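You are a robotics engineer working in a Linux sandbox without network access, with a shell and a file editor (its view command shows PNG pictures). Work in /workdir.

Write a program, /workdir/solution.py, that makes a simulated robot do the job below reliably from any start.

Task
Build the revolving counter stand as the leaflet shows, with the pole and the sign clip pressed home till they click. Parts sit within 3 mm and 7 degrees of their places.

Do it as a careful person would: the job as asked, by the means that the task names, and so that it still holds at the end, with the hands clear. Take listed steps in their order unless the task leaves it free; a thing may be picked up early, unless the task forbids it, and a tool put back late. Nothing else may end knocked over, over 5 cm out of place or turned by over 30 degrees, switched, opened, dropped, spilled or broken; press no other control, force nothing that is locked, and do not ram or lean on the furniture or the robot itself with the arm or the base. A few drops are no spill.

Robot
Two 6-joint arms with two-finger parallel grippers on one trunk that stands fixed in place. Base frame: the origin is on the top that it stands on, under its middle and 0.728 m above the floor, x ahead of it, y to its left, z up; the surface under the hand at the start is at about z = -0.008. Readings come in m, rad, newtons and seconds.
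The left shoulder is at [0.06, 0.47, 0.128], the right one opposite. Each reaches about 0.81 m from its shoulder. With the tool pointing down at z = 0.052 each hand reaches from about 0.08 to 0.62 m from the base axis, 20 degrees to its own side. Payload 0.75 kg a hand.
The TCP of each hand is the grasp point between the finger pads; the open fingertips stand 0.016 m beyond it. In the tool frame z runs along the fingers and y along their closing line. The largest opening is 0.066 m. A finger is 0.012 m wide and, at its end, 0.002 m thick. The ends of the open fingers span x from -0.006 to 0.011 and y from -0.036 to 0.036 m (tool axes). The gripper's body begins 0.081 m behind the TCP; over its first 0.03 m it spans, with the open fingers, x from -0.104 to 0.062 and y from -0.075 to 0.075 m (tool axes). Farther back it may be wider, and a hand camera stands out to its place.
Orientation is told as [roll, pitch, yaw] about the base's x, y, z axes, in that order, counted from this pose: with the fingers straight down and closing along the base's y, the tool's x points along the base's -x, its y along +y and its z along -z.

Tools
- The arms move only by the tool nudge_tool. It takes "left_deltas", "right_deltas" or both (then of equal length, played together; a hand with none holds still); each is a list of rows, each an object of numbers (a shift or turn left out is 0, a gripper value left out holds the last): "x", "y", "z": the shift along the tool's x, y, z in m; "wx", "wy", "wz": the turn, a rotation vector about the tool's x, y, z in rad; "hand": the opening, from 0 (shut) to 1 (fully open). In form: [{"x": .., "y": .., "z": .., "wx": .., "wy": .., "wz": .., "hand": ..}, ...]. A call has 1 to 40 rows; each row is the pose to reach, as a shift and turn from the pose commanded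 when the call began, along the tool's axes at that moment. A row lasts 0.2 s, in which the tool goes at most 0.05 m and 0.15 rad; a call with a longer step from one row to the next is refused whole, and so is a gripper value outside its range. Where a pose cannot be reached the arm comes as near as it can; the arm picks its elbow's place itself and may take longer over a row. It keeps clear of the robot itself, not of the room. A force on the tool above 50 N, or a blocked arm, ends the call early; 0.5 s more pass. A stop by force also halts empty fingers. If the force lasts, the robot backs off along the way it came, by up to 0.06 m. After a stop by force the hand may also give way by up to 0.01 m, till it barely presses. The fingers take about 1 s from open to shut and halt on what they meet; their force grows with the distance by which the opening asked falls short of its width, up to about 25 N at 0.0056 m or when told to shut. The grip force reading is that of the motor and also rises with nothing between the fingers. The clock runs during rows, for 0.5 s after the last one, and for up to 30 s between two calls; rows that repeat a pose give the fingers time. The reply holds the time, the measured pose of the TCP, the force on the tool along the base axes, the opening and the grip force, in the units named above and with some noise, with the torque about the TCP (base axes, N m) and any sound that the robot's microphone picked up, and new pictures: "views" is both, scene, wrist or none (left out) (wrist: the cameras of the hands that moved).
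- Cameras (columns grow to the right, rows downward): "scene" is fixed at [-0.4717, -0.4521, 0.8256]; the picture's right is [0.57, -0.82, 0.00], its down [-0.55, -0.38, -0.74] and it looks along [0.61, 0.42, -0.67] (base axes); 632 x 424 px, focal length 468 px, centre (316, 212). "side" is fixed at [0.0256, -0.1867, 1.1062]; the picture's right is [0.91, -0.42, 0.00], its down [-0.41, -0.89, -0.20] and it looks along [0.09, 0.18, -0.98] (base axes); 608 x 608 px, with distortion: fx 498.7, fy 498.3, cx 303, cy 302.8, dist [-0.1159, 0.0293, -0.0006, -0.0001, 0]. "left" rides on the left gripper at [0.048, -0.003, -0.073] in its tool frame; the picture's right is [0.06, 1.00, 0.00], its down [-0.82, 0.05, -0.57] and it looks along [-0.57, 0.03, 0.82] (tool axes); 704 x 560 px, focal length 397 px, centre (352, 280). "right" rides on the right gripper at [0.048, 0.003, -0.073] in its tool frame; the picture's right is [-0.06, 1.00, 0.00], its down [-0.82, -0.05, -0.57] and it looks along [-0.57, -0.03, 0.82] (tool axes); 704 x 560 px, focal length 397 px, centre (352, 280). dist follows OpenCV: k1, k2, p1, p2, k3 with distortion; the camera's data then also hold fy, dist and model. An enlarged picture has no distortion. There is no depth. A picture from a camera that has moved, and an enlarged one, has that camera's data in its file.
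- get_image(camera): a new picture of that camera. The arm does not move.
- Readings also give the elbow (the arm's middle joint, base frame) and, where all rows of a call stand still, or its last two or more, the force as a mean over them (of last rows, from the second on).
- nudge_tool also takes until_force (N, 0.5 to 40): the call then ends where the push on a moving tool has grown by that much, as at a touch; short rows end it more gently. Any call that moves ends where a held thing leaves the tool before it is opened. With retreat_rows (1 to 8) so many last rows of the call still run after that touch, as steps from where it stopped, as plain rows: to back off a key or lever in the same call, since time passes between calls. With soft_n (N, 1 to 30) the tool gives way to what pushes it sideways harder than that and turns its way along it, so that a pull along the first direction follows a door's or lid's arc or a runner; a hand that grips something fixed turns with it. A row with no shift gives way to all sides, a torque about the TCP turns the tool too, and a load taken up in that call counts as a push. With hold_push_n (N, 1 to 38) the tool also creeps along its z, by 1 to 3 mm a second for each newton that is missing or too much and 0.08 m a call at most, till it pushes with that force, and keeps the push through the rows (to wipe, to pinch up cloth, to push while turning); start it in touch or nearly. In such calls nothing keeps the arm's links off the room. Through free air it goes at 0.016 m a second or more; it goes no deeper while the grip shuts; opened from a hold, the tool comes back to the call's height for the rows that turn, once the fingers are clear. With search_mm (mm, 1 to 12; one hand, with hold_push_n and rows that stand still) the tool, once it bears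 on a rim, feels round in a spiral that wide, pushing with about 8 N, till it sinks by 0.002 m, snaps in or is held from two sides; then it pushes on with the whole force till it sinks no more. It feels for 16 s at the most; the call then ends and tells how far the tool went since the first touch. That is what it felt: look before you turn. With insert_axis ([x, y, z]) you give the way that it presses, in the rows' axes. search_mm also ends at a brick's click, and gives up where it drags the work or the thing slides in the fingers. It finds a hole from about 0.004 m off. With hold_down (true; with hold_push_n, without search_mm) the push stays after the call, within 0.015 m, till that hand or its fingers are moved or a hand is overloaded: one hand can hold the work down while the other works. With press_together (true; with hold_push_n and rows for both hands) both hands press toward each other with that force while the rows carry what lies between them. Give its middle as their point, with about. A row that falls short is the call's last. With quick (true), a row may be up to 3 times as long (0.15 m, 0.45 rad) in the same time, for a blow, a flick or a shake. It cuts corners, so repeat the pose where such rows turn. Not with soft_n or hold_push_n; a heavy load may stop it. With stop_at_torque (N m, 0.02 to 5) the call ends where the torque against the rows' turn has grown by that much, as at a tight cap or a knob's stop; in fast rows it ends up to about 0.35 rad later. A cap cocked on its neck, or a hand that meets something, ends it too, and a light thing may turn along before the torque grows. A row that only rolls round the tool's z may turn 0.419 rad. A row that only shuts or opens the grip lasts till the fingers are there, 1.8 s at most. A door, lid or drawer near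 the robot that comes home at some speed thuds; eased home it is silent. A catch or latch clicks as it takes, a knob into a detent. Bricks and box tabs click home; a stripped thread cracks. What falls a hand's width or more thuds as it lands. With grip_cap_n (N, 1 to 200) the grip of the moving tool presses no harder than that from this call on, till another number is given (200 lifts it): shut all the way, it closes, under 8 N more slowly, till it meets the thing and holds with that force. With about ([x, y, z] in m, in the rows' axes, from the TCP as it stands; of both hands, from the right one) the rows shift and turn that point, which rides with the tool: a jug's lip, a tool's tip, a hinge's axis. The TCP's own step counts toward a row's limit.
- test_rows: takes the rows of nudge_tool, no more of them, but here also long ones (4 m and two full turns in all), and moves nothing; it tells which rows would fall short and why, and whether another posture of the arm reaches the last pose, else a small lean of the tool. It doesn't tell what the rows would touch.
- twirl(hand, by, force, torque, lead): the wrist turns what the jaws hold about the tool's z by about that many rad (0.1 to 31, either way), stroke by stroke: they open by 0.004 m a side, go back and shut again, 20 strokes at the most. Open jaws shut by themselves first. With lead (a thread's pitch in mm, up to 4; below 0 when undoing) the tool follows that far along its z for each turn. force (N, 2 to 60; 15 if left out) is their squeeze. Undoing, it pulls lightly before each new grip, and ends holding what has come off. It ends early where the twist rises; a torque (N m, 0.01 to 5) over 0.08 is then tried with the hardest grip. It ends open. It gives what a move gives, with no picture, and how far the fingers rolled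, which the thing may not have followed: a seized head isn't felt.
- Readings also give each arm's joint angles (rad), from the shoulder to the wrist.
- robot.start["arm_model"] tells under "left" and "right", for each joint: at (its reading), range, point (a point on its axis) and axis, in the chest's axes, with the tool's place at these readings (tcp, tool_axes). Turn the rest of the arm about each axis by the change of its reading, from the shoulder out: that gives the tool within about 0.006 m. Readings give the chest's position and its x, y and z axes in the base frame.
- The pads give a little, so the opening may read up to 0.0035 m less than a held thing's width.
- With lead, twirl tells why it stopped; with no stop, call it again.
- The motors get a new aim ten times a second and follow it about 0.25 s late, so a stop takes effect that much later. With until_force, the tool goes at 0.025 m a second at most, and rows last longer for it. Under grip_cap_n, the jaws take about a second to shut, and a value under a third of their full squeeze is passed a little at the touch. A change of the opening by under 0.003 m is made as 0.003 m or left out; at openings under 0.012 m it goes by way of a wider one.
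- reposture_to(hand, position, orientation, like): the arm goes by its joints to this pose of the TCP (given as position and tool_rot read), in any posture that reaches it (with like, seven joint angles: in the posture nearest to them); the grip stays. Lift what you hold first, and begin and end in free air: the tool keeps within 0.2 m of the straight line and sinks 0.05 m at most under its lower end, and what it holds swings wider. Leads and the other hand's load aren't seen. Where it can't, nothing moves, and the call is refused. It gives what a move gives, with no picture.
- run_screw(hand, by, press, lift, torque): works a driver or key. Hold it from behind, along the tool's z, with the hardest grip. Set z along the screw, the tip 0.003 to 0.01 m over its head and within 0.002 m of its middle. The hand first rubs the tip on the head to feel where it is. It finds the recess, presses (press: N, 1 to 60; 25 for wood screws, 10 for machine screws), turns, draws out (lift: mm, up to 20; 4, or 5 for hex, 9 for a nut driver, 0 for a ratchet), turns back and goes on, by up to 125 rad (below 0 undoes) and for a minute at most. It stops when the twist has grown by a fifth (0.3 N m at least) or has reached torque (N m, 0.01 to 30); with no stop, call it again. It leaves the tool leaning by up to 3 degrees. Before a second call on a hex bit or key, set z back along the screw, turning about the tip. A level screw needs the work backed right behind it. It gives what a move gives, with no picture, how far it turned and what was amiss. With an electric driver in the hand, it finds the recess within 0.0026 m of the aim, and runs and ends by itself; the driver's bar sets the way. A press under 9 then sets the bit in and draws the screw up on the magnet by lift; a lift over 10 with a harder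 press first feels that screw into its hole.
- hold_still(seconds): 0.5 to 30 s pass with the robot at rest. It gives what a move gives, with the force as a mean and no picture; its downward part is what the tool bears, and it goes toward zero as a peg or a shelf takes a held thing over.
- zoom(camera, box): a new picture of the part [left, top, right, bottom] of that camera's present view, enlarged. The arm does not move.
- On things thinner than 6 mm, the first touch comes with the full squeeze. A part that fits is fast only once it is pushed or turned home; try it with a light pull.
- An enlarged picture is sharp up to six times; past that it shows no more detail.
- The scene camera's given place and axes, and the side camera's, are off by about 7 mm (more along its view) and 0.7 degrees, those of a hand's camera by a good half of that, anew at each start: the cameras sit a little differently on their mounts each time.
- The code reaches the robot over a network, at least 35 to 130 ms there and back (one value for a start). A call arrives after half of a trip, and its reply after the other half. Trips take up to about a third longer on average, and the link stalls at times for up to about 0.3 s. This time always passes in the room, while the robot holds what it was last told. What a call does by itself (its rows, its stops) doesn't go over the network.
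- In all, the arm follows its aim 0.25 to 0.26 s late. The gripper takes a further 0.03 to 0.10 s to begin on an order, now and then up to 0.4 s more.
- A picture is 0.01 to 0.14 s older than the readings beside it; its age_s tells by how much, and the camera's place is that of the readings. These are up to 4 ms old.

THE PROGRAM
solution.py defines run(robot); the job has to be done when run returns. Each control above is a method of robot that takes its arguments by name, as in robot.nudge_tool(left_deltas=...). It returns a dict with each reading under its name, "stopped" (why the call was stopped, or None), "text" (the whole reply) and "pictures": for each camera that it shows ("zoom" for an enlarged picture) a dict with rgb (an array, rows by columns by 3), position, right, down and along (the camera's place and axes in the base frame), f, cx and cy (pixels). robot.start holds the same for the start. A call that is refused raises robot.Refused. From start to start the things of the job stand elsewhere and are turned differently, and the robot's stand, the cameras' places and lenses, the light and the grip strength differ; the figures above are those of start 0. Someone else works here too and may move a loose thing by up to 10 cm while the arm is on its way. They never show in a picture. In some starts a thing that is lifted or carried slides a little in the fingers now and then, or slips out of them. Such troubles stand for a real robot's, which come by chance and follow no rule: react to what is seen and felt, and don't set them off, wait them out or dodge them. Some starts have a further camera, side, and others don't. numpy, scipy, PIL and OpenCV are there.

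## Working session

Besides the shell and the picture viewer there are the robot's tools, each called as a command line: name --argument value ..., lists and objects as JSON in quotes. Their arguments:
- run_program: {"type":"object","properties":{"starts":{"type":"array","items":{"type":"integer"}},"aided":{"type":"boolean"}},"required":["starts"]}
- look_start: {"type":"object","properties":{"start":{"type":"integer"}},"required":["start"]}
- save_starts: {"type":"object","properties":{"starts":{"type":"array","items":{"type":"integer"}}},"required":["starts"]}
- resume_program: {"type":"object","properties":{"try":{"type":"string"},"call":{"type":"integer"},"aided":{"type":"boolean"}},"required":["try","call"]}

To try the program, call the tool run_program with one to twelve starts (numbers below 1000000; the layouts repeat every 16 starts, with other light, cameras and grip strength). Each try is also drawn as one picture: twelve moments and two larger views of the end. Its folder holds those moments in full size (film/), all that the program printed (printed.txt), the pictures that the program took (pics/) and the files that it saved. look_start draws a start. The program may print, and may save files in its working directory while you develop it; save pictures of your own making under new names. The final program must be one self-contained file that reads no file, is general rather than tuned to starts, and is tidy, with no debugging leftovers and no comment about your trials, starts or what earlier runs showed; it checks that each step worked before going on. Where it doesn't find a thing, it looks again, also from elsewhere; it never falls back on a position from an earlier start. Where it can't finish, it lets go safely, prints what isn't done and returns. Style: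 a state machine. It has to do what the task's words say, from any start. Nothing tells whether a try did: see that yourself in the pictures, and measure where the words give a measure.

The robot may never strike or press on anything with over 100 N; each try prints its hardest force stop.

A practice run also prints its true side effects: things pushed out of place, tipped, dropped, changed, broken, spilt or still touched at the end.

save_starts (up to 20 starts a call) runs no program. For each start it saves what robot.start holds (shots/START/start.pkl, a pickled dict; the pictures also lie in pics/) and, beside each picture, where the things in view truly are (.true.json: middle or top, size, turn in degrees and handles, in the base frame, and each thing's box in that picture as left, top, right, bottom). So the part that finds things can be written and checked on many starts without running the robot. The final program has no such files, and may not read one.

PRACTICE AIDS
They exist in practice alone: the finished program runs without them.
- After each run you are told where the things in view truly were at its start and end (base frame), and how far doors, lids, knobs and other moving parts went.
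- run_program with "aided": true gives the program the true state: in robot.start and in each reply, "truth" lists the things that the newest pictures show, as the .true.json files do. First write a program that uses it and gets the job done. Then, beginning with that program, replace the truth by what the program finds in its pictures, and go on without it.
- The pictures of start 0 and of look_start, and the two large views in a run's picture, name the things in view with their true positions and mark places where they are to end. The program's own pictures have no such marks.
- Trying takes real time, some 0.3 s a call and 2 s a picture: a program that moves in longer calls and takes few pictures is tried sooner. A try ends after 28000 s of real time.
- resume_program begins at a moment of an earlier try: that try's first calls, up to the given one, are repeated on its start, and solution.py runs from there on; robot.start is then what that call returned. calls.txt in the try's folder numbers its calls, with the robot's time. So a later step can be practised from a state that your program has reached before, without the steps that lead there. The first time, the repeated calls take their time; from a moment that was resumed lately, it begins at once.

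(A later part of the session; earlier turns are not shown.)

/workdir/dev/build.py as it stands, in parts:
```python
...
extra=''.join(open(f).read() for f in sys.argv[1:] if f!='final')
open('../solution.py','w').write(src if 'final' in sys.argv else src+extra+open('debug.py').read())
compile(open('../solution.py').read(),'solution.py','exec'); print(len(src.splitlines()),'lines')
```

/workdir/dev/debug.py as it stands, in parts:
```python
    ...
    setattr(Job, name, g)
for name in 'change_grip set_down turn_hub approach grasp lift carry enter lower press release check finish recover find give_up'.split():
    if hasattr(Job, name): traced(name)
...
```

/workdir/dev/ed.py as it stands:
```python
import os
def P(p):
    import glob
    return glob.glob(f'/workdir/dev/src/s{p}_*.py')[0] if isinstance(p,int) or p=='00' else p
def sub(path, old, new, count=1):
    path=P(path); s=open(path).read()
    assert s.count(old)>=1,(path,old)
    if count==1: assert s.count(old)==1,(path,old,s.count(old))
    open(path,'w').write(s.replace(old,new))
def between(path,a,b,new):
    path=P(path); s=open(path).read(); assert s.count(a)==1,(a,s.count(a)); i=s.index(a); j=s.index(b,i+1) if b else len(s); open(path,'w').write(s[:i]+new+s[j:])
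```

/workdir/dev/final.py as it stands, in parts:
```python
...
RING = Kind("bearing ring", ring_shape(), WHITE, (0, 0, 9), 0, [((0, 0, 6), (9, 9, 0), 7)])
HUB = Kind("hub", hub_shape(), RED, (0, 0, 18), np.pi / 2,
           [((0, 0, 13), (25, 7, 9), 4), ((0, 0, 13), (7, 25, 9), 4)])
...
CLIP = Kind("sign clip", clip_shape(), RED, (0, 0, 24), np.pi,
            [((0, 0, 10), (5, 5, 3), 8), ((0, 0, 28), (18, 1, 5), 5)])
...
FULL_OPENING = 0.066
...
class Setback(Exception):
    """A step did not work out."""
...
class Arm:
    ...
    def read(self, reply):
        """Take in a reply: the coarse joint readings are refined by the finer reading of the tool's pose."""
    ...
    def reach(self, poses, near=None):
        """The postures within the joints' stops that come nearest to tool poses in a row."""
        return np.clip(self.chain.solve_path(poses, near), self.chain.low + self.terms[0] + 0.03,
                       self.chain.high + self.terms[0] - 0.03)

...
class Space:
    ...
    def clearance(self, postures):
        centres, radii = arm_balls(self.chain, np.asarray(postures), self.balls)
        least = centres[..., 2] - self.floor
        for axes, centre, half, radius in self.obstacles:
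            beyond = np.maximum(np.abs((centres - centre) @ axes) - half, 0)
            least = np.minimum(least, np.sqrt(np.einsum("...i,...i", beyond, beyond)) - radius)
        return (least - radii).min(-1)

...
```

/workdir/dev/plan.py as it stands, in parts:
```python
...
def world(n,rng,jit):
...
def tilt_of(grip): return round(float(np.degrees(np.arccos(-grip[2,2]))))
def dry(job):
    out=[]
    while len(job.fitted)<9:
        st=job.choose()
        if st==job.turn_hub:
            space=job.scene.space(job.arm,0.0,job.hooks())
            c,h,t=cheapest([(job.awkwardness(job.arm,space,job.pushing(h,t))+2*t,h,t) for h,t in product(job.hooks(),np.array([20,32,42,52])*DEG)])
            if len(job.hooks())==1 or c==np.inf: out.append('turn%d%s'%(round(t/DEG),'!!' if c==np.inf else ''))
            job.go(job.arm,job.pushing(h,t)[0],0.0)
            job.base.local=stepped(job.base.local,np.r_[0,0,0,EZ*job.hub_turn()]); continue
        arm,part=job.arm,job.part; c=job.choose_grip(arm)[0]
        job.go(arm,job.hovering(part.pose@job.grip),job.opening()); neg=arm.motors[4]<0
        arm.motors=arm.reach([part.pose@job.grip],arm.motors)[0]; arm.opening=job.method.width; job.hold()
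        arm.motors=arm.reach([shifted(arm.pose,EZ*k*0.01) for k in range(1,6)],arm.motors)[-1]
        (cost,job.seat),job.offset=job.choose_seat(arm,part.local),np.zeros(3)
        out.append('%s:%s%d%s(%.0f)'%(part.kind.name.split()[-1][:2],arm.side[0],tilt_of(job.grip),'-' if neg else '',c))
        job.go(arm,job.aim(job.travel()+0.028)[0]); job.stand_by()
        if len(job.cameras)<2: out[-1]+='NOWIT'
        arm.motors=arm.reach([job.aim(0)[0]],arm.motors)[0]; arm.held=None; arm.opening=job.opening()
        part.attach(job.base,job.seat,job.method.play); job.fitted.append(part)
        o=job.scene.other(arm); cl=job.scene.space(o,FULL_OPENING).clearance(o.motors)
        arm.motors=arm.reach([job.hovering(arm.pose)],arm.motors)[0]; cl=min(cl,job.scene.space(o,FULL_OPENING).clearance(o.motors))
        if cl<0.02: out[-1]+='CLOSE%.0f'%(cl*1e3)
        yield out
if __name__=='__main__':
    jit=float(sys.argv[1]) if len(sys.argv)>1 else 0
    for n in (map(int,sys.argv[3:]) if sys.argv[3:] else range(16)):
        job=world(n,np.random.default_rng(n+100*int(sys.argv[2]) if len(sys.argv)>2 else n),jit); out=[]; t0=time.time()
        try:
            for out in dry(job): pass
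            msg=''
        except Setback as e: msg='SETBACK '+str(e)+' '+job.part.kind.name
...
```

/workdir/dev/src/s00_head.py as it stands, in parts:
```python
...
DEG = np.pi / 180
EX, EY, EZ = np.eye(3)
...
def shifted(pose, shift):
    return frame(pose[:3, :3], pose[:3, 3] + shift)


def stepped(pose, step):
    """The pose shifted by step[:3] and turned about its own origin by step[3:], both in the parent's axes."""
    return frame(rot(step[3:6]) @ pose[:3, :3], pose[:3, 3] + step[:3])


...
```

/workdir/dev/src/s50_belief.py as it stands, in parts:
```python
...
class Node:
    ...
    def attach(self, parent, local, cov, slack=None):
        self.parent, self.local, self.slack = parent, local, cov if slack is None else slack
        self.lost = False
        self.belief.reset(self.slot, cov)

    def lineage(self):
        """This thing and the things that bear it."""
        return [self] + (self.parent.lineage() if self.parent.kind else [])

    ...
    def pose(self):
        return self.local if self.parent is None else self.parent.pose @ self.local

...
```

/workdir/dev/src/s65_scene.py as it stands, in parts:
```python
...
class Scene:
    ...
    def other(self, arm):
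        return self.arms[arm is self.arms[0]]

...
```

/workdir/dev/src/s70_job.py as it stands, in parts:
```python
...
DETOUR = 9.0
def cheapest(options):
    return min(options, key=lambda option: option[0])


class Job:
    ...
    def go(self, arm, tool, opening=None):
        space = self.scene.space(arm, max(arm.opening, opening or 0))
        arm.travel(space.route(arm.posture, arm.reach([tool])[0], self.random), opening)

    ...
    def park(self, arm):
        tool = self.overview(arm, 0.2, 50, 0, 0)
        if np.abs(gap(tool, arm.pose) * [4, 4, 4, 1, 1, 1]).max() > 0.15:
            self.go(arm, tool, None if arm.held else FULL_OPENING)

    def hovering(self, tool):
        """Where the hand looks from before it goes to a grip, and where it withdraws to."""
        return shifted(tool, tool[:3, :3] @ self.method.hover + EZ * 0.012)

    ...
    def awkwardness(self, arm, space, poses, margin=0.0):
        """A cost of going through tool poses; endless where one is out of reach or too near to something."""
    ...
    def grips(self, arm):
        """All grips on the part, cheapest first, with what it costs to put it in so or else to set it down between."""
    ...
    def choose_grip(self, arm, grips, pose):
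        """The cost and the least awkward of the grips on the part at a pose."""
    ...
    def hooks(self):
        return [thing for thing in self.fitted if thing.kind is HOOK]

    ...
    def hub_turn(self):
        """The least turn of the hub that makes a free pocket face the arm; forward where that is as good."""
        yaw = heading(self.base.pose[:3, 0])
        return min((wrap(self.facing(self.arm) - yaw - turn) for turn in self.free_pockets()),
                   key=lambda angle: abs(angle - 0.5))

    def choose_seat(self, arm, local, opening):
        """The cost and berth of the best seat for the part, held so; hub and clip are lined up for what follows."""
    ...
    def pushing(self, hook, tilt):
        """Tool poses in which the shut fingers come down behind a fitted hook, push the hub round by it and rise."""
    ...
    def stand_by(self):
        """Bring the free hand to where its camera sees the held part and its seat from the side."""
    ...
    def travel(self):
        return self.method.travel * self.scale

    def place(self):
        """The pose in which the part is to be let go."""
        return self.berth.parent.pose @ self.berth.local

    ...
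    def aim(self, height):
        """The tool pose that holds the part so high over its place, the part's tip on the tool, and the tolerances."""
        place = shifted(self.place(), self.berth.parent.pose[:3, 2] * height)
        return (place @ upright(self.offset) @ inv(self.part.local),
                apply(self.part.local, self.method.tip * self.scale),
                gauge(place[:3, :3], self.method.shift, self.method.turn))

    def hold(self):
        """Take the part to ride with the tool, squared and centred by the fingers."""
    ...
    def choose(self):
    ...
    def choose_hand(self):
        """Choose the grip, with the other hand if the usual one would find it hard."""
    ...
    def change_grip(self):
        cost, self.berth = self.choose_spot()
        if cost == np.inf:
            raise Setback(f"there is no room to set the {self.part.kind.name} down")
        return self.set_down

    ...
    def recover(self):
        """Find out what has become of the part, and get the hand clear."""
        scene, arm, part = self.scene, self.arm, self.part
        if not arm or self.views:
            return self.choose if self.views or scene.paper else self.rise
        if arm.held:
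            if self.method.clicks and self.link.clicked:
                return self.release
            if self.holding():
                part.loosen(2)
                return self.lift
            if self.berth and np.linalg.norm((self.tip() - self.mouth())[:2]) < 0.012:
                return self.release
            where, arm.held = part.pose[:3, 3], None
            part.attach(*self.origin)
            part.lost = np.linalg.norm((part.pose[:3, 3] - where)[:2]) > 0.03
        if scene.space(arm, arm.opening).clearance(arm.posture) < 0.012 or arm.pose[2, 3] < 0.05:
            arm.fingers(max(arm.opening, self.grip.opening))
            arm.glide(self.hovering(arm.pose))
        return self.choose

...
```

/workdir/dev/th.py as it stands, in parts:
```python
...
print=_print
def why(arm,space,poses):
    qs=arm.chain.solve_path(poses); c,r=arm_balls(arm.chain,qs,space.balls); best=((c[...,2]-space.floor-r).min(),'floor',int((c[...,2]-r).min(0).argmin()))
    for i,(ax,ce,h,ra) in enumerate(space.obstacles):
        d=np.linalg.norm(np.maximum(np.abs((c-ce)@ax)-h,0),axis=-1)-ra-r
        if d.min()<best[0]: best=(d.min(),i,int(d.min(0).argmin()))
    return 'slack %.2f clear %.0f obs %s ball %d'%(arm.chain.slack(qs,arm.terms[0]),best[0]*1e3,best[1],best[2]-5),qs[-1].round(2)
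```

```bash
cd /workdir/dev && cat src/s50_belief.py src/s30_vision.py src/s10_shape.py
```

```text
# ---------------------------------------------------------------- what the robot believes

class Belief:
    """One Kalman filter over the things' poses, their common scale, the joints' errors and the cameras' mounts."""

    def __init__(self):
        self.cov, self.members = np.zeros((1, 1)) + 0.05 ** 2, []
        self.scale = 1.0

    def enrol(self, member, size):
        count = len(self.cov)
        self.cov = np.pad(self.cov, (0, size))
        self.members.append(member)
        return slice(count, count + size)

    def reset(self, slot, cov):
        self.cov[slot, :] = self.cov[:, slot] = 0
        self.cov[slot, slot] = cov

    def save(self):
        return self.cov.copy(), self.scale, [dict(vars(member)) for member in self.members]

    def restore(self, saved):
        self.cov, self.scale = saved[0].copy(), saved[1]
        for member, fields in zip(self.members, saved[2]):
            vars(member).update(fields)

    def relation(self, node, other):
        """The node's pose in the frame of another, and how that pose changes with the state."""
        pose, base = node.pose, other.pose
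        slope = np.kron(np.eye(2), base[:3, :3].T) @ (node.motion(pose[:3, 3]) - other.motion(pose[:3, 3]))
        return inv(base) @ pose, slope

    def doubt(self, node, other):
        slope = self.relation(node, other)[1]
        return slope @ self.cov @ slope.T

    def expected(self, node, camera, scale):
        """Where a shape drawn at the given scale would seem to be; the fingers have no kind and no scale."""
        pose, slope = self.relation(node, camera)
        if node.kind:
            pose[:3, 3] *= scale / self.scale
            slope[:3, 0] -= pose[:3, 3]
        return pose, slope

    def weigh(self, node, camera, fit):
        """A fit as information and pull, tempered by what a model of edges cannot know."""
        pose, slope = self.expected(node, camera, fit.scale)
        ray, distance = unit(pose[:3, 3]), np.linalg.norm(pose[:3, 3])
        floor = spread(0.05 + 0.6 * distance, 0.25)
        floor[:3, :3] += np.outer(ray, ray) * (0.004 * distance) ** 2
        temper = np.linalg.inv(6 * np.eye(6) + fit.info @ floor)
        return slope, temper @ fit.info, temper @ (fit.info @ gap(fit.pose, pose) + fit.pull)

    def surprise(self, node, camera, fit):
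        """About how many standard deviations the fit lies from what was expected."""
        slope, info, pull = self.weigh(node, camera, fit)
        cov = slope @ self.cov @ slope.T
        miss = np.linalg.solve(np.eye(6) + info @ cov, pull)
        return float(np.sqrt(max(miss @ cov @ miss, 0)))

    def update(self, node, camera, fit):
        prior, total = self.cov, np.zeros(len(self.cov))
        for _ in range(3):
            slope, info, pull = self.weigh(node, camera, fit)
            gain = prior @ slope.T @ np.linalg.inv(np.eye(6) + info @ slope @ prior @ slope.T)
            change = gain @ (pull + info @ slope @ total) - total
            total += change
            self.scale *= 1 + change[0]
            for member in self.members:
                member.correct(change[member.slot])
        cov = prior - gain @ info @ slope @ prior
        self.cov = (cov + cov.T) / 2


Berth = namedtuple("Berth", "parent local cov slack")


class Node:
    """A pose, estimated relative to what carries it; slack tells how it may have stirred there unseen."""

    def __init__(self, belief, kind, parent, local, cov, slack=None):
        self.belief, self.kind, self.slot = belief, kind, belief.enrol(self, 6)
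        self.attach(parent, local, cov, slack)

    def attach(self, parent, local, cov, slack=None):
        self.parent, self.local, self.slack = parent, local, cov if slack is None else slack
        self.lost = False
        self.belief.reset(self.slot, cov)

    def lineage(self):
        """This thing and the things that bear it."""
        return [self] + (self.parent.lineage() if self.parent.kind else [])

    def loosen(self, times=1.0):
        self.belief.cov[self.slot, self.slot] += self.slack * times ** 2

    def correct(self, change):
        self.local = stepped(self.local, change)

    @property
    def pose(self):
        return self.local if self.parent is None else self.parent.pose @ self.local

    def motion(self, point):
        """How a point that rides on this node moves, and how the node turns, with the filter's state."""
        if self.parent is None:
            slope, axes = np.zeros((6, len(self.belief.cov))), np.eye(3)
        else:
            slope, axes = self.parent.motion(point), self.parent.pose[:3, :3]
        slope[:, self.slot] = np.block([[axes, np.cross(axes.T, point - self.pose[:3, 3]).T],
                                        [np.zeros((3, 3)), axes]])
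        return slope


class Camera(Node):
    """The camera on an arm's hand."""

    def __init__(self, arm):
        self.link, self.name, self.lens = arm.link, arm.side, View(arm.link.start["pictures"][arm.side])
        mount = inv(arm.chain.pose(arm.motors)) @ self.lens.pose
        super().__init__(arm.belief, None, arm, mount, turned_spread(spread((2.5, 2.5, 5), 0.3), mount[:3, :3]))

    def picture(self, point=None):
        """A new picture; where a point is given, it is enlarged around that."""
        lens = self.lens
        if point is not None:
            spot = apply(inv(self.pose), point)
            size = lens.size * (0.56 + 0.044 / max(spot[2], 1e-3)) * lens.focal / lens.size[1]
            if size[0] < 0.85 * lens.size[0]:
                corner = np.clip(lens.project(spot) - size / 2, 0, lens.size - size)
                box = np.r_[corner, corner + size].astype(int).tolist()
                return View(self.link.call("zoom", camera=self.name, box=box)["pictures"]["zoom"])
        return View(self.link.call("get_image", camera=self.name)["pictures"][self.name])


# ---------------------------------------------------------------- fitting shapes to pictures

def ramp(x, low, high):
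    return np.clip((x - low) / (high - low), 0, 1)


def colour_fit(rgb):
    """How well colours agree with each of the paints, from 0 to 1, along a new last axis."""
    r, g, b = rgb[..., 0] + 8, rgb[..., 1] + 8, rgb[..., 2] + 8
    top = np.maximum(np.maximum(r, g), b)
    low = np.minimum(np.minimum(r, g), b)
    return np.stack([np.ones_like(r),
                     ramp(r / g / np.maximum(g / b, 1) ** 0.6, 1.14, 1.36),
                     ramp(top, 50, 110) * ramp(low / top, 0.55, 0.75),
                     ramp(-top, -170, -115) * ramp(low / top, 0.5, 0.7),
                     ramp(g / b, 1.5, 2.1) * ramp(g / r, 0.5, 0.62),
                     ramp(r / b, 1.15, 1.45) * ramp(g / r, 0.5, 0.6) * ramp(r / g, 0.95, 1.05),
                     ramp(top, 45, 75)], -1)


class View:
    """A picture and its lens; pose is the camera's place as the robot reads it."""

    def __init__(self, picture):
        self.rgb = picture["rgb"]
        self.focal = float(picture["f"])
        self.centre = np.array([picture["cx"], picture["cy"]], float) - 0.5
        u, _, v = np.linalg.svd(np.array([picture["right"], picture["down"], picture["along"]], float).T)
        self.pose = frame(u @ v, picture["position"])
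        self.size = np.array(self.rgb.shape[1::-1])
        self.smooth = cv2.GaussianBlur(self.rgb.astype(np.float32), (0, 0), 0.8)

    def project(self, points):
        return points[..., :2] / np.maximum(points[..., 2:], 1e-4) * self.focal + self.centre

    def ray(self, pixel):
        xy = (np.asarray(pixel, float) - self.centre) / self.focal
        return np.concatenate([xy, np.ones(xy.shape[:-1] + (1,))], -1)

    def holds(self, pixels, margin=4):
        return np.all((pixels > margin) & (pixels < self.size - 1 - margin), -1)

    def sample(self, pixels):
        grid = pixels.reshape(len(pixels), -1, 2).astype(np.float32)
        values = cv2.remap(self.smooth, grid[..., 0], grid[..., 1], cv2.INTER_LINEAR, borderMode=cv2.BORDER_REPLICATE)
        return values.reshape(pixels.shape[:-1] + (-1,))


class Trace:
    """The visible edge samples of a shape at a pose in the camera's frame, and how they move with that pose."""

    def __init__(self, view, shape, pose, scale, blockers=()):
        eye = inv(pose)[:3, 3] / scale
        points, tangent, normal, on, rim = shape.outline(eye)
        placed = apply(pose, points * scale)
        on &= placed[:, 2] > 0.02
        index = np.flatnonzero(on)
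        index = index[~hidden(points[index], eye, shape.solids)]
        self.unhidden = len(index)
        index = index[view.holds(view.project(placed[index]))]
        index = index[~hidden(placed[index], np.zeros(3), blockers)]
        self.index, self.points, self.rim = index, placed[index], rim[index]
        self.colour, self.weight = shape.samples[index, 14].astype(int), shape.samples[index, 15]
        if abs(unit(eye)[2]) < 0.9:
            self.colour[self.colour == METAL] = PLAIN
        self.pixels = view.project(self.points)
        along = unit(view.project(self.points + tangent[index] @ pose[:3, :3].T * 1e-5) - self.pixels)
        outward = view.project(self.points + normal[index] @ pose[:3, :3].T * 1e-5) - self.pixels
        across = np.c_[-along[:, 1], along[:, 0]]
        self.along = along
        self.across = across * np.where(np.sum(across * outward, 1) < 0, -1, 1)[:, None]
        shift = np.stack([view.project(self.points + axis * 1e-6) - self.pixels for axis in np.eye(3)], -1) / 1e-6
        self.motion = np.concatenate([shift, np.cross((self.points - pose[:3, 3])[:, None], shift)], -1)
        self.slope = np.einsum("ni,nij->nj", self.across, self.motion)
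        self.pixel_size = self.points[:, 2] / view.focal
        self.blur = np.hypot(0.45, np.where(self.rim, 0.03 * MM, 0.03 * MM + 0.35 * shape.samples[index, 12])
                             / self.pixel_size)

    def edges(self, view, reach):
        """The offsets of the few best edges across each sample within reach pixels, their strengths and merits."""
        steps = np.arange(-reach - 3, reach + 4)
        span = np.clip(0.45 * MM / self.pixel_size, 0.7, 3.0)[:, None, None] * np.arange(-2, 3)[:, None]
        grid = (self.pixels[:, None, None] + steps[:, None, None] * self.across[:, None, None]
                + (span * self.along[:, None])[:, None])
        profile = view.sample(grid).mean(2)
        paint = np.take_along_axis(colour_fit(profile), self.colour[:, None, None], 2)[..., 0]
        level = np.log(profile + 25)
        change = level[:, 2:] - level[:, :-2]
        grey = change.mean(2)
        strength = np.sqrt(grey ** 2 + 2.0 * np.sum((change - grey[..., None]) ** 2, 2))
        left, middle, right = strength[:, 1:-3], strength[:, 2:-2], strength[:, 3:-1]
        peak = (middle >= left) & (middle > right) & view.holds(grid[:, 3:-3, 2], 1)
        fine = 0.5 * (left - right) / np.minimum(left - 2 * middle + right, -1e-9)
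        inside = np.maximum(paint[:, :-6], paint[:, 1:-5])
        value = np.where(peak, middle * (0.25 + 0.75 * inside), 0)
        best = np.argsort(-value, 1)[:, :5]
        offset = np.take_along_axis(steps[3:-3] + np.clip(fine, -0.5, 0.5), best, 1)
        sure = peak * ramp(middle, 0.5 * EDGE_FLOOR, 2.5 * EDGE_FLOOR) * (0.4 + 0.6 * ramp(inside, 0, 0.6))
        return offset, np.take_along_axis(value, best, 1), np.take_along_axis(sure, best, 1)


class Fit:
    """A pose in the camera's frame, what the edges alone tell about it, and the share of the edges that were found."""

    def __init__(self, pose, scale):
        self.pose, self.scale = pose, scale
        self.info = self.pull = None
        self.share, self.count, self.unhidden = 0.0, 0, 0


EDGE_FLOOR = 0.035


def refine(view, shape, pose, scale, prior, prior_cov, screens, windows):
    """Draw the shape's edges onto the picture's edges, in ever narrower windows (pixels)."""
    prior_info, fit = np.linalg.inv(prior_cov), Fit(pose, scale)
    for window in windows:
        trace = Trace(view, shape, fit.pose, scale, screens)
        if len(trace.index) < 8:
            return Fit(pose, scale)
        width = np.maximum(window, 2.2 * trace.blur)
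        offset, value, sure = trace.edges(view, int(2.5 * width.max()) + 1)
        start, step = gap(fit.pose, prior), np.zeros(6)
        for narrowing in (1.0, 1.0, 0.8, 0.6, 0.5):
            miss = offset - (trace.slope @ step)[:, None]
            scope = np.maximum(width * narrowing, 2.0 * trace.blur)
            near = np.exp(-0.5 * (miss / scope[:, None]) ** 2)
            pick = np.argmax(np.sqrt(value) * near, 1)[:, None]
            miss, near, found = (np.take_along_axis(a, pick, 1)[:, 0] for a in (miss, near, sure))
            trust = trace.weight * found * near / (trace.blur ** 2 + (0.25 * scope) ** 2)
            info, pull = trace.slope.T @ (trace.slope * trust[:, None]), trace.slope.T @ (trust * miss)
            change = np.linalg.solve(info + prior_info, pull - prior_info @ (start + step))
            step += change
        agree = found * np.exp(-0.5 * (miss / (2.2 * trace.blur)) ** 2)
        fit.pose, fit.info, fit.pull = stepped(fit.pose, step), info, pull - info @ change
        fit.share, fit.count, fit.unhidden = agree @ trace.weight / trace.weight.sum(), len(agree), trace.unhidden
    return fit


def edge_maps(view, shrink):
    """Edge strength by direction, and the fit of the paints, in a picture shrunk by a factor."""
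    small = cv2.resize(view.smooth, None, fx=1 / shrink, fy=1 / shrink, interpolation=cv2.INTER_AREA)
    level = np.log(small + 25)
    grey = level.mean(2, keepdims=True)
    level = np.concatenate([grey, 1.4 * (level - grey)], 2)
    dx, dy = cv2.Sobel(level, cv2.CV_32F, 1, 0, scale=0.25), cv2.Sobel(level, cv2.CV_32F, 0, 1, scale=0.25)
    xx, yy, xy = np.sum(dx * dx, 2), np.sum(dy * dy, 2), np.sum(dx * dy, 2)
    direction = 0.5 * np.arctan2(2 * xy, xx - yy)
    strength = (xx + yy) / (xx + yy + (2.5 * EDGE_FLOOR) ** 2)
    maps = [cv2.GaussianBlur(strength * np.maximum(np.cos(2 * direction - k * np.pi / 4), 0) ** 2, (0, 0), 0.9)
            for k in range(8)]
    return np.array(maps), np.moveaxis(colour_fit(small), -1, 0)


def overlay_score(trace, chosen, pixels, maps, shrink):
    """How well the chosen samples overlie edges of their direction and colour, for each set of their places."""
    (edges, paints), across = maps, trace.across[chosen]
    weight = trace.weight[chosen] * np.where(trace.rim[chosen], 1, 0.6)
    bins = np.round(np.arctan2(across[:, 1], across[:, 0]) * 8 / np.pi).astype(int) % 8
    spots, limit = (pixels + 0.5) / shrink - 0.5, np.array(edges.shape[:0:-1]) - 1
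    at = np.clip(np.round(spots).astype(int), 0, limit)
    inner = np.clip(np.round(spots - 1.2 * across).astype(int), 0, limit)
    value = edges[bins, at[..., 1], at[..., 0]] * (0.3 + 0.7 * paints[trace.colour[chosen], inner[..., 1], inner[..., 0]])
    return value @ weight / weight.sum()


def search(view, shape, guess, scale, cov, screens):
    """The few poses around a guess at which the shape's edges best overlie the picture's, and how coarsely."""
    trace = Trace(view, shape, guess, scale, screens)
    if len(trace.index) < 8:
        return [], 1
    root = np.linalg.cholesky(cov)
    chosen = np.unique(np.linspace(0, len(trace.index) - 1, 120).astype(int))
    motion = trace.motion[chosen] @ root
    effect = np.einsum("nij,nik->jk", motion, motion) / len(chosen)
    shrink = float(np.clip(np.sqrt(np.trace(effect) / 2) / 5, 1, max(1, np.ptp(trace.pixels, axis=0).max() / 45)))
    maps = edge_maps(view, shrink)
    sizes, axes = np.linalg.eigh(effect / shrink ** 2)
    sizes = np.sqrt(np.maximum(sizes, 1e-9))
    random = np.random.default_rng(1)
    draws = np.vstack([np.zeros(6), 1.3 * random.standard_normal((4000, 6))])
    for width, count in ((2.0, 40), (1.2, 24), (0.7, 12), (0.4, 8), (0, 3)):
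        pixels = trace.pixels[chosen] + (draws @ motion.reshape(-1, 6).T).reshape(len(draws), -1, 2)
        scores = overlay_score(trace, chosen, pixels, maps, shrink) - 0.002 * np.sum(draws ** 2, 1)
        pool, leaders = draws[np.argsort(-scores)[:600]], []
        while len(pool) and len(leaders) < count:
            leaders.append(pool[0])
            pool = pool[np.linalg.norm((pool - pool[0]) @ axes * sizes, axis=1) > 2.0]
        leaders = np.array(leaders)
        jitter = random.standard_normal((len(leaders), 1500 // count, 6)) * np.minimum(width / sizes, 0.7)
        draws = np.vstack([leaders, (leaders[:, None] + jitter @ axes.T).reshape(-1, 6)])
    return [stepped(guess, root @ draw) for draw in leaders], shrink


def locate(view, shape, guess, scale, cov, screens=()):
    """Search around the guess, and refine the best finds."""
    poses, shrink = search(view, shape, guess, scale, cov, screens)
    windows = [w for w in (2.5 * shrink, 1.5 * shrink, shrink) if w > 2] + [2, 1.5]
    fits = [refine(view, shape, pose, scale, guess, cov, screens, windows) for pose in poses + [guess]]
    return max(fits, key=lambda fit: fit.share - 0.004 * gap(fit.pose, guess) @ np.linalg.solve(cov, gap(fit.pose, guess)))


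# ---------------------------------------------------------------- shapes as edge models

PLAIN, RED, WHITE, DARK, YELLOW, WOOD, METAL = range(7)


class Shape:
    """Sampled edges with rounded corners, and the convex solids that can hide them. Built in millimetres."""

    def __init__(self):
        self.samples = np.zeros((0, 16))
        self.solids, self.screens = [], []

    def add(self, centres, tangent, first, second, radius, side, colour, weight):
        block = np.zeros((len(centres), 16))
        block[:, 0:3], block[:, 3:6], block[:, 6:9], block[:, 9:12] = centres * MM, tangent, first, second
        block[:, 12:] = radius * MM, side, colour, weight
        self.samples = np.vstack([self.samples, block])

    @staticmethod
    def stations(a, b, pitch):
        a, b = np.array(a, float), np.array(b, float)
        count = max(2, int(np.linalg.norm(b - a) / pitch))
        return a + np.outer((np.arange(count) + 0.5) / count, b - a), unit(b - a)

    def edge(self, a, b, first, second, fillet, colour, pitch=2.0, weight=1.0):
        """A straight edge between two faces with the given outward normals."""
        centres, tangent = self.stations(a, b, pitch)
        centres = centres - fillet * (first + second) / (1 + first @ second)
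        self.add(centres, tangent, first, second, fillet, 0, colour, weight)

    def circle(self, radius, z, first, second, fillet, colour, count=36, weight=1.0):
        """A round edge about z between two faces whose normals are given as (outward, upward)."""
        angle = (np.arange(count) + 0.5) * 2 * np.pi / count
        out = np.c_[np.cos(angle), np.sin(angle), np.zeros(count)]
        first, second = unit(out * first[0] + EZ * first[1]), unit(out * second[0] + EZ * second[1])
        centres = out * radius + EZ * z - fillet * (first + second) / (1 + first[0] @ second[0])
        self.add(centres, np.cross(EZ, out), first, second, fillet, 0, colour, weight)

    def rod(self, a, b, radius, colour, pitch=2.0, weight=1.0):
        centres, tangent = self.stations(a, b, pitch)
        for side in (-1, 1):
            self.add(centres, tangent, 0, 0, radius, side, colour, weight)
        self.prism(a, b, radius)

    def prism(self, a, b, radius):
        a, b = np.array(a, float), np.array(b, float)
        axis = unit(b - a)
        across = unit(np.cross(axis, [0.3, 0.9, 0.1]))
        normals = np.array([rot(axis * k * np.pi / 6) @ across for k in range(12)])
        offsets = np.r_[normals @ a + radius * 0.96 - 0.15, axis @ b - 0.25, -axis @ a - 0.25]
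        self.solids.append((np.vstack([normals, axis, -axis]), offsets * MM))

    def block(self, low, high, inset=0.0):
        self.solids.append((np.vstack([np.eye(3), -np.eye(3)]), (np.r_[high, -np.array(low, float)] - inset) * MM))

    def box(self, low, high, fillet, colour, pitch=2.0, skip=(), weight=1.0):
        """A box; skip names faces, as (axis, sign), whose edges do not show."""
        bounds = {-1: np.array(low, float), 1: np.array(high, float)}
        for k in range(3):
            i, j = (k + 1) % 3, (k + 2) % 3
            for si in (-1, 1):
                for sj in (-1, 1):
                    if (i, si) in skip or (j, sj) in skip:
                        continue
                    a = np.zeros(3)
                    a[i], a[j] = bounds[si][i], bounds[sj][j]
                    b = a.copy()
                    a[k], b[k] = low[k] + fillet, high[k] - fillet
                    if b[k] - a[k] > 2.0:
                        self.edge(a, b, np.eye(3)[i] * si, np.eye(3)[j] * sj, fillet, colour, pitch, weight)
        self.block(low, high, 0.2 + 0.35 * fillet)

    def mouth(self, low, high, z, fillet, colour, pitch=2.0):
        """The rim of a rectangular hole in a face that looks up."""
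        (x0, y0), (x1, y1) = low, high
        for a, b, inward in (((x0, y0 + 1), (x0, y1 - 1), EX), ((x1, y0 + 1), (x1, y1 - 1), -EX),
                             ((x0 + 1, y0), (x1 - 1, y0), EY), ((x0 + 1, y1), (x1 - 1, y1), -EY)):
            self.edge((*a, z), (*b, z), EZ, inward, fillet, colour, pitch)

    def join(self, other, pose=np.eye(4)):
        """Add another shape at a pose whose position is in metres at nominal size."""
        block = other.samples.copy()
        block[:, 0:3] = apply(pose, block[:, 0:3])
        for k in (3, 6, 9):
            block[:, k:k + 3] = block[:, k:k + 3] @ pose[:3, :3].T
        self.samples = np.vstack([self.samples, block])
        self.solids += moved_solids(other.solids, pose)
        return self

    def outline(self, eye):
        """Points, tangents and outward normals of the edges seen from eye, which are on, and which are rims."""
        s = self.samples
        centre, tangent, first, second, radius, side = s[:, :3], s[:, 3:6], s[:, 6:9], s[:, 9:12], s[:, 12], s[:, 13]
        ray = centre - eye
        square = ray - tangent * np.sum(ray * tangent, 1, keepdims=True)
        sine = np.minimum(radius / (np.linalg.norm(square, axis=1) + 1e-9), 0.9)[:, None]
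        square = unit(square)
        across = np.cross(tangent, square)
        sign = np.where(side != 0, side, np.sign(np.sum(across * (first + second), 1)))[:, None]
        grazing = sign * across * np.sqrt(1 - sine ** 2) - sine * square
        facing = np.c_[-np.sum(first * square, 1), -np.sum(second * square, 1)]
        rim = (side != 0) | (facing.min(1) < 0.08)
        on = ((side != 0) | (facing.max(1) > 0.02)) & (np.abs(np.sum(unit(ray) * tangent, 1)) < 0.985)
        normal = np.where(rim[:, None], grazing, unit(first + second))
        return centre + normal * radius[:, None], tangent, normal, on, rim


def moved_solids(solids, pose, scale=1.0):
    result = []
    for normals, offsets in solids:
        normals = normals @ pose[:3, :3].T
        result.append((normals, offsets * scale + normals @ pose[:3, 3]))
    return result


def hidden(points, eye, solids):
    """Which points have one of the convex solids between them and the eye."""
    result = np.zeros(len(points), bool)
    for normals, offsets in solids:
        room = offsets - points @ normals.T
        rate = (eye - points) @ normals.T
        reach = room / np.where(np.abs(rate) < 1e-12, 1e-12, rate)
        enter = np.where(rate < 0, reach, 0).max(1)
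        leave = np.where(rate >= 0, reach, 1).min(1)
        result |= np.maximum(enter, 0) < np.minimum(leave, 1)
    return result
```

```bash
cd /workdir/dev && python3 - <<'EOF'
from ed import *
sub(70, "        if not arm or self.views:\n", "        if not self.grip or self.views:\n")
between('plan.py', "def dry(job):", "if __name__", '''def dry(job):
    out=[]; n=0
    while len(job.fitted)<9:
        n+=1
        if n>22: raise Setback('LOOP')
        job.choose(); st=job.choose_hand()
        if st==job.turn_hub:
            space=job.scene.space(job.arm,0.0,job.hooks())
            c,h,t=cheapest([(job.awkwardness(job.arm,space,job.pushing(h,t))+2*t,h,t) for h,t in product(job.hooks(),np.array([20,32,42,52])*DEG)])
            if len(job.hooks())==1 or c==np.inf: out.append('turn%d%s'%(round(t/DEG),'!!' if c==np.inf else ''))
            job.go(job.arm,job.pushing(h,t)[0],0.0)
            job.base.local=stepped(job.base.local,np.r_[0,0,0,EZ*job.hub_turn()]); continue
        arm,part,g=job.arm,job.part,job.grip; c=job.choose_grip(arm,job.grips(arm),part.pose)[0]
        job.go(arm,job.hovering(part.pose@g.pose),g.opening); neg=arm.motors[4]<0
        arm.motors=arm.reach([part.pose@g.pose],arm.motors)[0]; arm.opening=g.width; job.hold()
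        arm.motors=arm.reach([shifted(arm.pose,EZ*k*0.01) for k in range(1,6)],arm.motors)[-1]
        (cost,job.berth),job.offset=job.choose_seat(arm,part.local,g.opening),np.zeros(3)
        out.append('%s:%s%d%s%s(%.0f)'%(part.kind.name.split()[-1][:2],arm.side[0],tilt_of(g.pose),'-' if neg else '','W' if g.cost>=8 else '',c))
        if cost>DETOUR and part.kind in (RING,HUB,CLIP):
            t=time.time(); job.change_grip(); job.go(arm,job.aim(0.04)[0]); out[-1]+='STAGE%s%.0fs'%(job.place()[:2,3].round(2),time.time()-t)
            arm.motors=arm.reach([job.aim(0)[0]],arm.motors)[0]; arm.held=None; arm.opening=g.opening; part.attach(*job.berth)
            arm.motors=arm.reach([job.hovering(arm.pose)],arm.motors)[0]; yield out; continue
        job.go(arm,job.aim(job.travel()+0.028)[0]); job.stand_by()
        if len(job.cameras)<2: out[-1]+='NOWIT'
        arm.motors=arm.reach([job.aim(0)[0]],arm.motors)[0]; arm.held=None; arm.opening=g.opening
        part.attach(*job.berth); job.fitted.append(part)
        o=job.scene.other(arm); cl=job.scene.space(o,FULL_OPENING).clearance(o.motors)
        arm.motors=arm.reach([job.hovering(arm.pose)],arm.motors)[0]; cl=min(cl,job.scene.space(o,FULL_OPENING).clearance(o.motors))
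        if cl<0.02: out[-1]+='CLOSE%.0f'%(cl*1e3)
        yield out
''')
sub('debug.py', "'change_grip set_down", "'choose_hand change_grip set_down")
EOF
python3 build.py && cat build.py && time python3 plan.py 0
```

```text
2071 lines
import glob,sys,os
os.chdir(os.path.dirname(os.path.abspath(__file__)))
src=''.join(open(f).read() for f in sorted(glob.glob('src/s*.py')))
open('final.py','w').write(src)
extra=''.join(open(f).read() for f in sys.argv[1:] if f!='final')
open('../solution.py','w').write(src if 'final' in sys.argv else src+extra+open('debug.py').read())
compile(open('../solution.py').read(),'solution.py','exec'); print(len(src.splitlines()),'lines')
0 po:l3(1) ri:l22(2) hu:l22(4) ho:r32(4) turn20 ho:r32(4) ho:r32(4) ho:r32(4) cl:r40(3) ca:r48(4)  3s
1 po:l3(1) ri:l22(2) hu:l22(3) ho:r32(4) turn32 ho:r32(4) ho:r32(4) ho:r32(4) cl:r55-(4) ca:r48(4)  3s
2 po:l3(1) ri:l22(2) hu:l22(4) ho:r32(3) turn32 ho:r32(4) ho:r32(4) ho:r32(4) cl:r55-(5) ca:r48(4)  3s
3 po:l3(1) ri:l12(3) hu:l22(3) ho:r40(4) turn42 ho:r40(4) ho:r40(5) ho:r40(5) cl:r55-(4) ca:r55(4)  3s
4 po:l3(1) ri:l22(2) hu:l22(4) ho:r32(3) turn20 ho:r32(3) ho:r32(4) ho:r32(4) cl:r55-(4) ca:r48(4)  3s
5 po:l3(1) ri:l22(2) hu:l22(4) ho:r32(3) turn20 ho:r32(4) ho:r32(4) ho:r32(4) cl:r40(3) ca:r30(4)  2s
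6 po:l3(1) ri:l22(2) hu:l22(3) ho:r32(4) turn32 ho:r32(4) ho:r32(4) ho:r32(4) cl:r55-(4) ca:r55(3)  3s
7 po:l3(1) ri:l22(2) hu:l22(3) ho:r32(4) turn32 ho:r32(4) ho:r32(4) ho:r32(4) cl:l40(2) ca:r40(5)  3s
8 po:l10(2) ri:l22(2) hu:l22(3) ho:r32(3) turn20 ho:r32(4) ho:r32(4) ho:r32(4) cl:r32(5) ca:r55(3)  3s
9 po:l3(1) ri:l22(2) hu:l22(4) ho:r32(4) turn32 ho:r32(4) ho:r32(4) ho:r32(4) cl:r40W(12) ca:r55(12)  3s
10 po:l10(2) ri:l22(2) hu:l14(4) ho:r32(3) turn20 ho:r32(4) ho:r32(4) ho:r32(4) cl:r40(4) ca:r48(4)  3s
11 po:l3(1) ri:l22(2) hu:l22(3) ho:r32(3) turn32 ho:r32(4) ho:r32(4) ho:r32(4) cl:r55-(4) ca:r55(3)  3s
12 po:l3(1) ri:l22(2) hu:l22(2) ho:r32(3) turn32 ho:r32(3) ho:r32(4) ho:r32(4) cl:r40(4) ca:r40(5)  3s
13 po:l3(1) ri:l22(2) hu:l22(6) ho:r32(3) turn20 ho:r32(4) ho:r32(4) ho:r32(4) cl:r40(3) ca:r30(5)  2s
14 po:l3(1) ri:l22(2) hu:l14(6) ho:r32(4) turn32 ho:r32(4) ho:r32(4) ho:r32(4) cl:r40(4) ca:r55(5)  2s
15 po:l3(1) ri:l22(2) hu:l22(2) ho:r32(4) turn32 ho:r32(4) ho:r32(4) ho:r32(4) cl:r55-(4) ca:r48(4)  3s
real	0m43.996s
user	0m43.927s
sys	0m0.162s
```

```bash
cd /workdir/dev && python3 - <<'EOF'
from ed import *
sub('plan.py', "        job.go(arm,job.aim(job.travel()+0.028)[0]); job.stand_by()\n", "        if cost>DETOUR: out[-1]+='SEAT%.0f'%cost\n        job.go(arm,job.aim(job.travel()+0.028)[0]); job.stand_by()\n")
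EOF
python3 plan.py 0 0 9; for s in 1 2 3 4; do python3 plan.py 0.012 $s | grep -E "SETBACK|STAGE|SEAT|NOWIT|CLOSE|W\(|!!|:l[0-9-]+-?\([0-9]+\) ca|ho:l|ca:l|ri:r|hu:r|po:r"; done
```

```text
9 po:l3(1) ri:l22(2) hu:l22(4) ho:r32(4) turn32 ho:r32(4) ho:r32(4) ho:r32(4) cl:r40W(12) ca:r55(12)SEATinf  3s
4 po:l10(2) ri:l22(2) hu:l22(4) ho:r32(3) turn20 ho:r32(3) ho:r32(4) SETBACK the hook is out of reach hook 2s
7 po:l3(1) ri:l22(2) hu:l22(3) ho:r32(4) turn32 ho:r32(4) ho:r32(4) ho:r32(4) cl:l40(2) ca:r40(5)  3s
9 po:l3(1) ri:l12(2) hu:l22(4) ho:r32(3) turn32 ho:r32(4) ho:r32(4) ho:r32(4) cl:r40W(11) ca:r55(12)SEATinf  2s
7 po:l3(1) ri:l22(2) hu:l22(3) ho:r32(4) turn32 ho:r32(4) ho:r32(4) ho:r32(4) cl:l40(2) ca:r40(5)  3s
7 po:l3(1) ri:l22(2) hu:l22(3) ho:r32(4) turn32 ho:r32(4) ho:r32(4) ho:r32(4) cl:l40(2) ca:r48(5)  3s
7 po:l3(1) ri:l22(2) hu:l22(3) ho:r32(4) turn32 ho:r32(4) ho:r32(4) ho:r32(4) cl:l40(2) ca:r40(5)  3s
9 po:l3(1) ri:l22(2) hu:l22(4) ho:r32(3) turn32 ho:r32(3) ho:r32(4) ho:r32(4) cl:r40W(11) ca:r55(12)SEATinf  3s
13 po:l3(1) ri:l22(2) hu:l22(4) ho:r32(4) turn20 ho:r32(4) ho:r32(4) SETBACK the hook is out of reach hook 1s
```

```bash
cd /workdir/dev && cat th.py && cat > t4.py <<'EOF'
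import sys
sys.argv=sys.argv[:1]
exec(open('plan.py').read().split("if __name__")[0])
exec('def why'+open('th.py').read().split('def why')[1])
for n,s in ((4,1),(13,4)):
    job=world(n,np.random.default_rng(n+100*s),0.012)
    try:
        for out in dry(job): pass
    except Setback as e: print(e)
    arm=job.scene.arms[1]; job.park(job.scene.arms[0]); print(job.part.pose[:3,3], job.scale)
    for c,g in job.grips(arm):
        tool=job.part.pose@g.pose; print(tilt_of(g.pose),c); why(arm,job.scene.space(arm,g.opening,job.part.lineage(),0.015),[job.hovering(tool),tool])
EOF
python3 t4.py
```

```text
import sys,os
src=open('/workdir/solution.py').read()
exec(compile(src,'solution.py','exec'))
DEV['out']=open('/dev/null','w')
print=_print
def why(arm,space,poses):
    qs=arm.chain.solve_path(poses); c,r=arm_balls(arm.chain,qs,space.balls); best=((c[...,2]-space.floor-r).min(),'floor',int((c[...,2]-r).min(0).argmin()))
    for i,(ax,ce,h,ra) in enumerate(space.obstacles):
        d=np.linalg.norm(np.maximum(np.abs((c-ce)@ax)-h,0),axis=-1)-ra-r
        if d.min()<best[0]: best=(d.min(),i,int(d.min(0).argmin()))
    return 'slack %.2f clear %.0f obs %s ball %d'%(arm.chain.slack(qs,arm.terms[0]),best[0]*1e3,best[1],best[2]-5),qs[-1].round(2)
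the hook is out of reach
[ 0.05 -0.32  0.02] 1.049977545917278
32 0.40562035358924786
40 0.9696122435556204
48 1.6783268325626617
24 2.062535638671088
55 3.212749089885328
the hook is out of reach
[ 0.02 -0.31  0.01] 0.9271641740850742
32 0.3996866945362977
40 1.0301753032372023
48 1.8364183648879995
24 2.0103894427016233
55 3.9745457597410505
```

```bash
cd /workdir/dev && sed -i 's/print(tilt_of(g.pose),c); why(\(.*\))$/print(tilt_of(g.pose),round(c,1),why(\1))/' t4.py && python3 t4.py; python3 - <<'EOF'
import json,glob
for n in range(16):
    T={}
    for f in glob.glob(f'/workdir/shots/{n}/**/*.true.json',recursive=True):
        for e in json.load(open(f))['things']:
            if e['name']=='display hook': T[tuple(e['centre'])]=e['yaw']
    print(n,sorted((k[1],k[0],v) for k,v in T.items()))
EOF
```

```text
the hook is out of reach
[ 0.05 -0.32  0.02] 1.049977545917278
32 0.4 ('slack 0.45 clear -5 obs 11 ball 10', array([ 0.96, -0.2 ,  2.66,  0.53,  1.14, -2.55]))
40 1.0 ('slack 0.37 clear -7 obs 11 ball 10', array([ 0.87, -0.08,  2.63,  0.57,  1.21, -2.68]))
48 1.7 ('slack 0.27 clear -9 obs 11 ball 10', array([ 0.8 ,  0.05,  2.59,  0.6 ,  1.28, -2.79]))
24 2.1 ('slack 0.43 clear -3 obs 11 ball 10', array([ 1.08, -0.3 ,  2.68,  0.46,  1.07, -2.39]))
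55 3.2 ('slack 0.19 clear -11 obs 11 ball 10', array([ 0.75,  0.16,  2.56,  0.61,  1.35, -2.86]))
the hook is out of reach
[ 0.02 -0.31  0.01] 0.9271641740850742
32 0.4 ('slack 0.38 clear -4 obs 11 ball 10', array([ 1.06, -0.26,  2.73,  0.65,  1.05, -2.42]))
40 1.0 ('slack 0.39 clear -9 obs 11 ball 7', array([ 0.94, -0.14,  2.72,  0.71,  1.12, -2.6 ]))
48 1.8 ('slack 0.30 clear -17 obs 11 ball 7', array([ 0.84, -0.01,  2.7 ,  0.75,  1.19, -2.75]))
24 2.0 ('slack 0.37 clear -1 obs 11 ball 10', array([ 1.2 , -0.35,  2.74,  0.56,  0.97, -2.2 ]))
55 4.0 ('slack 0.20 clear -23 obs 11 ball 7', array([ 0.78,  0.12,  2.67,  0.76,  1.25, -2.85]))
0 [(-0.285, 0.084, -1.0), (-0.24, 0.085, -1.0), (-0.194, 0.086, -1.0), (-0.149, 0.087, -1.0)]
1 [(-0.299, 0.105, 7.0), (-0.252, 0.099, 7.0), (-0.205, 0.093, 7.0), (-0.159, 0.088, 7.0)]
2 [(-0.307, 0.097, 0.0), (-0.257, 0.096, 0.0), (-0.208, 0.096, 0.0), (-0.158, 0.096, 0.0)]
3 [(-0.239, 0.075, -1.0), (-0.191, 0.075, -1.0), (-0.143, 0.076, -1.0), (-0.095, 0.076, -1.0)]
4 [(-0.311, 0.089, 2.0), (-0.261, 0.087, 2.0), (-0.211, 0.085, 2.0), (-0.161, 0.083, 2.0)]
5 [(-0.292, 0.065, -5.0), (-0.247, 0.069, -5.0), (-0.202, 0.073, -5.0), (-0.158, 0.077, -5.0)]
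6 [(-0.293, 0.099, 4.0), (-0.243, 0.096, 4.0), (-0.192, 0.092, 4.0), (-0.142, 0.088, 4.0)]
7 [(-0.293, 0.052, -4.0), (-0.247, 0.055, -4.0), (-0.202, 0.058, -4.0), (-0.156, 0.061, -4.0)]
8 [(-0.302, 0.131, 6.0), (-0.252, 0.126, 6.0), (-0.202, 0.121, 6.0), (-0.152, 0.116, 6.0)]
9 [(-0.277, 0.119, 3.0), (-0.225, 0.116, 3.0), (-0.174, 0.113, 3.0), (-0.123, 0.11, 3.0)]
10 [(-0.311, 0.075, -2.0), (-0.265, 0.076, -2.0), (-0.22, 0.078, -2.0), (-0.175, 0.08, -2.0)]
11 [(-0.304, 0.096, 4.0), (-0.253, 0.093, 4.0), (-0.202, 0.09, 4.0), (-0.151, 0.086, 4.0)]
12 [(-0.28, 0.046, -6.0), (-0.234, 0.051, -6.0), (-0.187, 0.056, -6.0), (-0.14, 0.06, -6.0)]
13 [(-0.305, 0.063, -6.0), (-0.26, 0.068, -6.0), (-0.216, 0.072, -6.0), (-0.172, 0.077, -6.0)]
14 [(-0.291, 0.052, -3.0), (-0.243, 0.055, -3.0), (-0.196, 0.057, -3.0), (-0.149, 0.06, -3.0)]
15 [(-0.306, 0.091, 4.0), (-0.256, 0.087, 4.0), (-0.206, 0.084, 4.0), (-0.157, 0.08, 4.0)]
```

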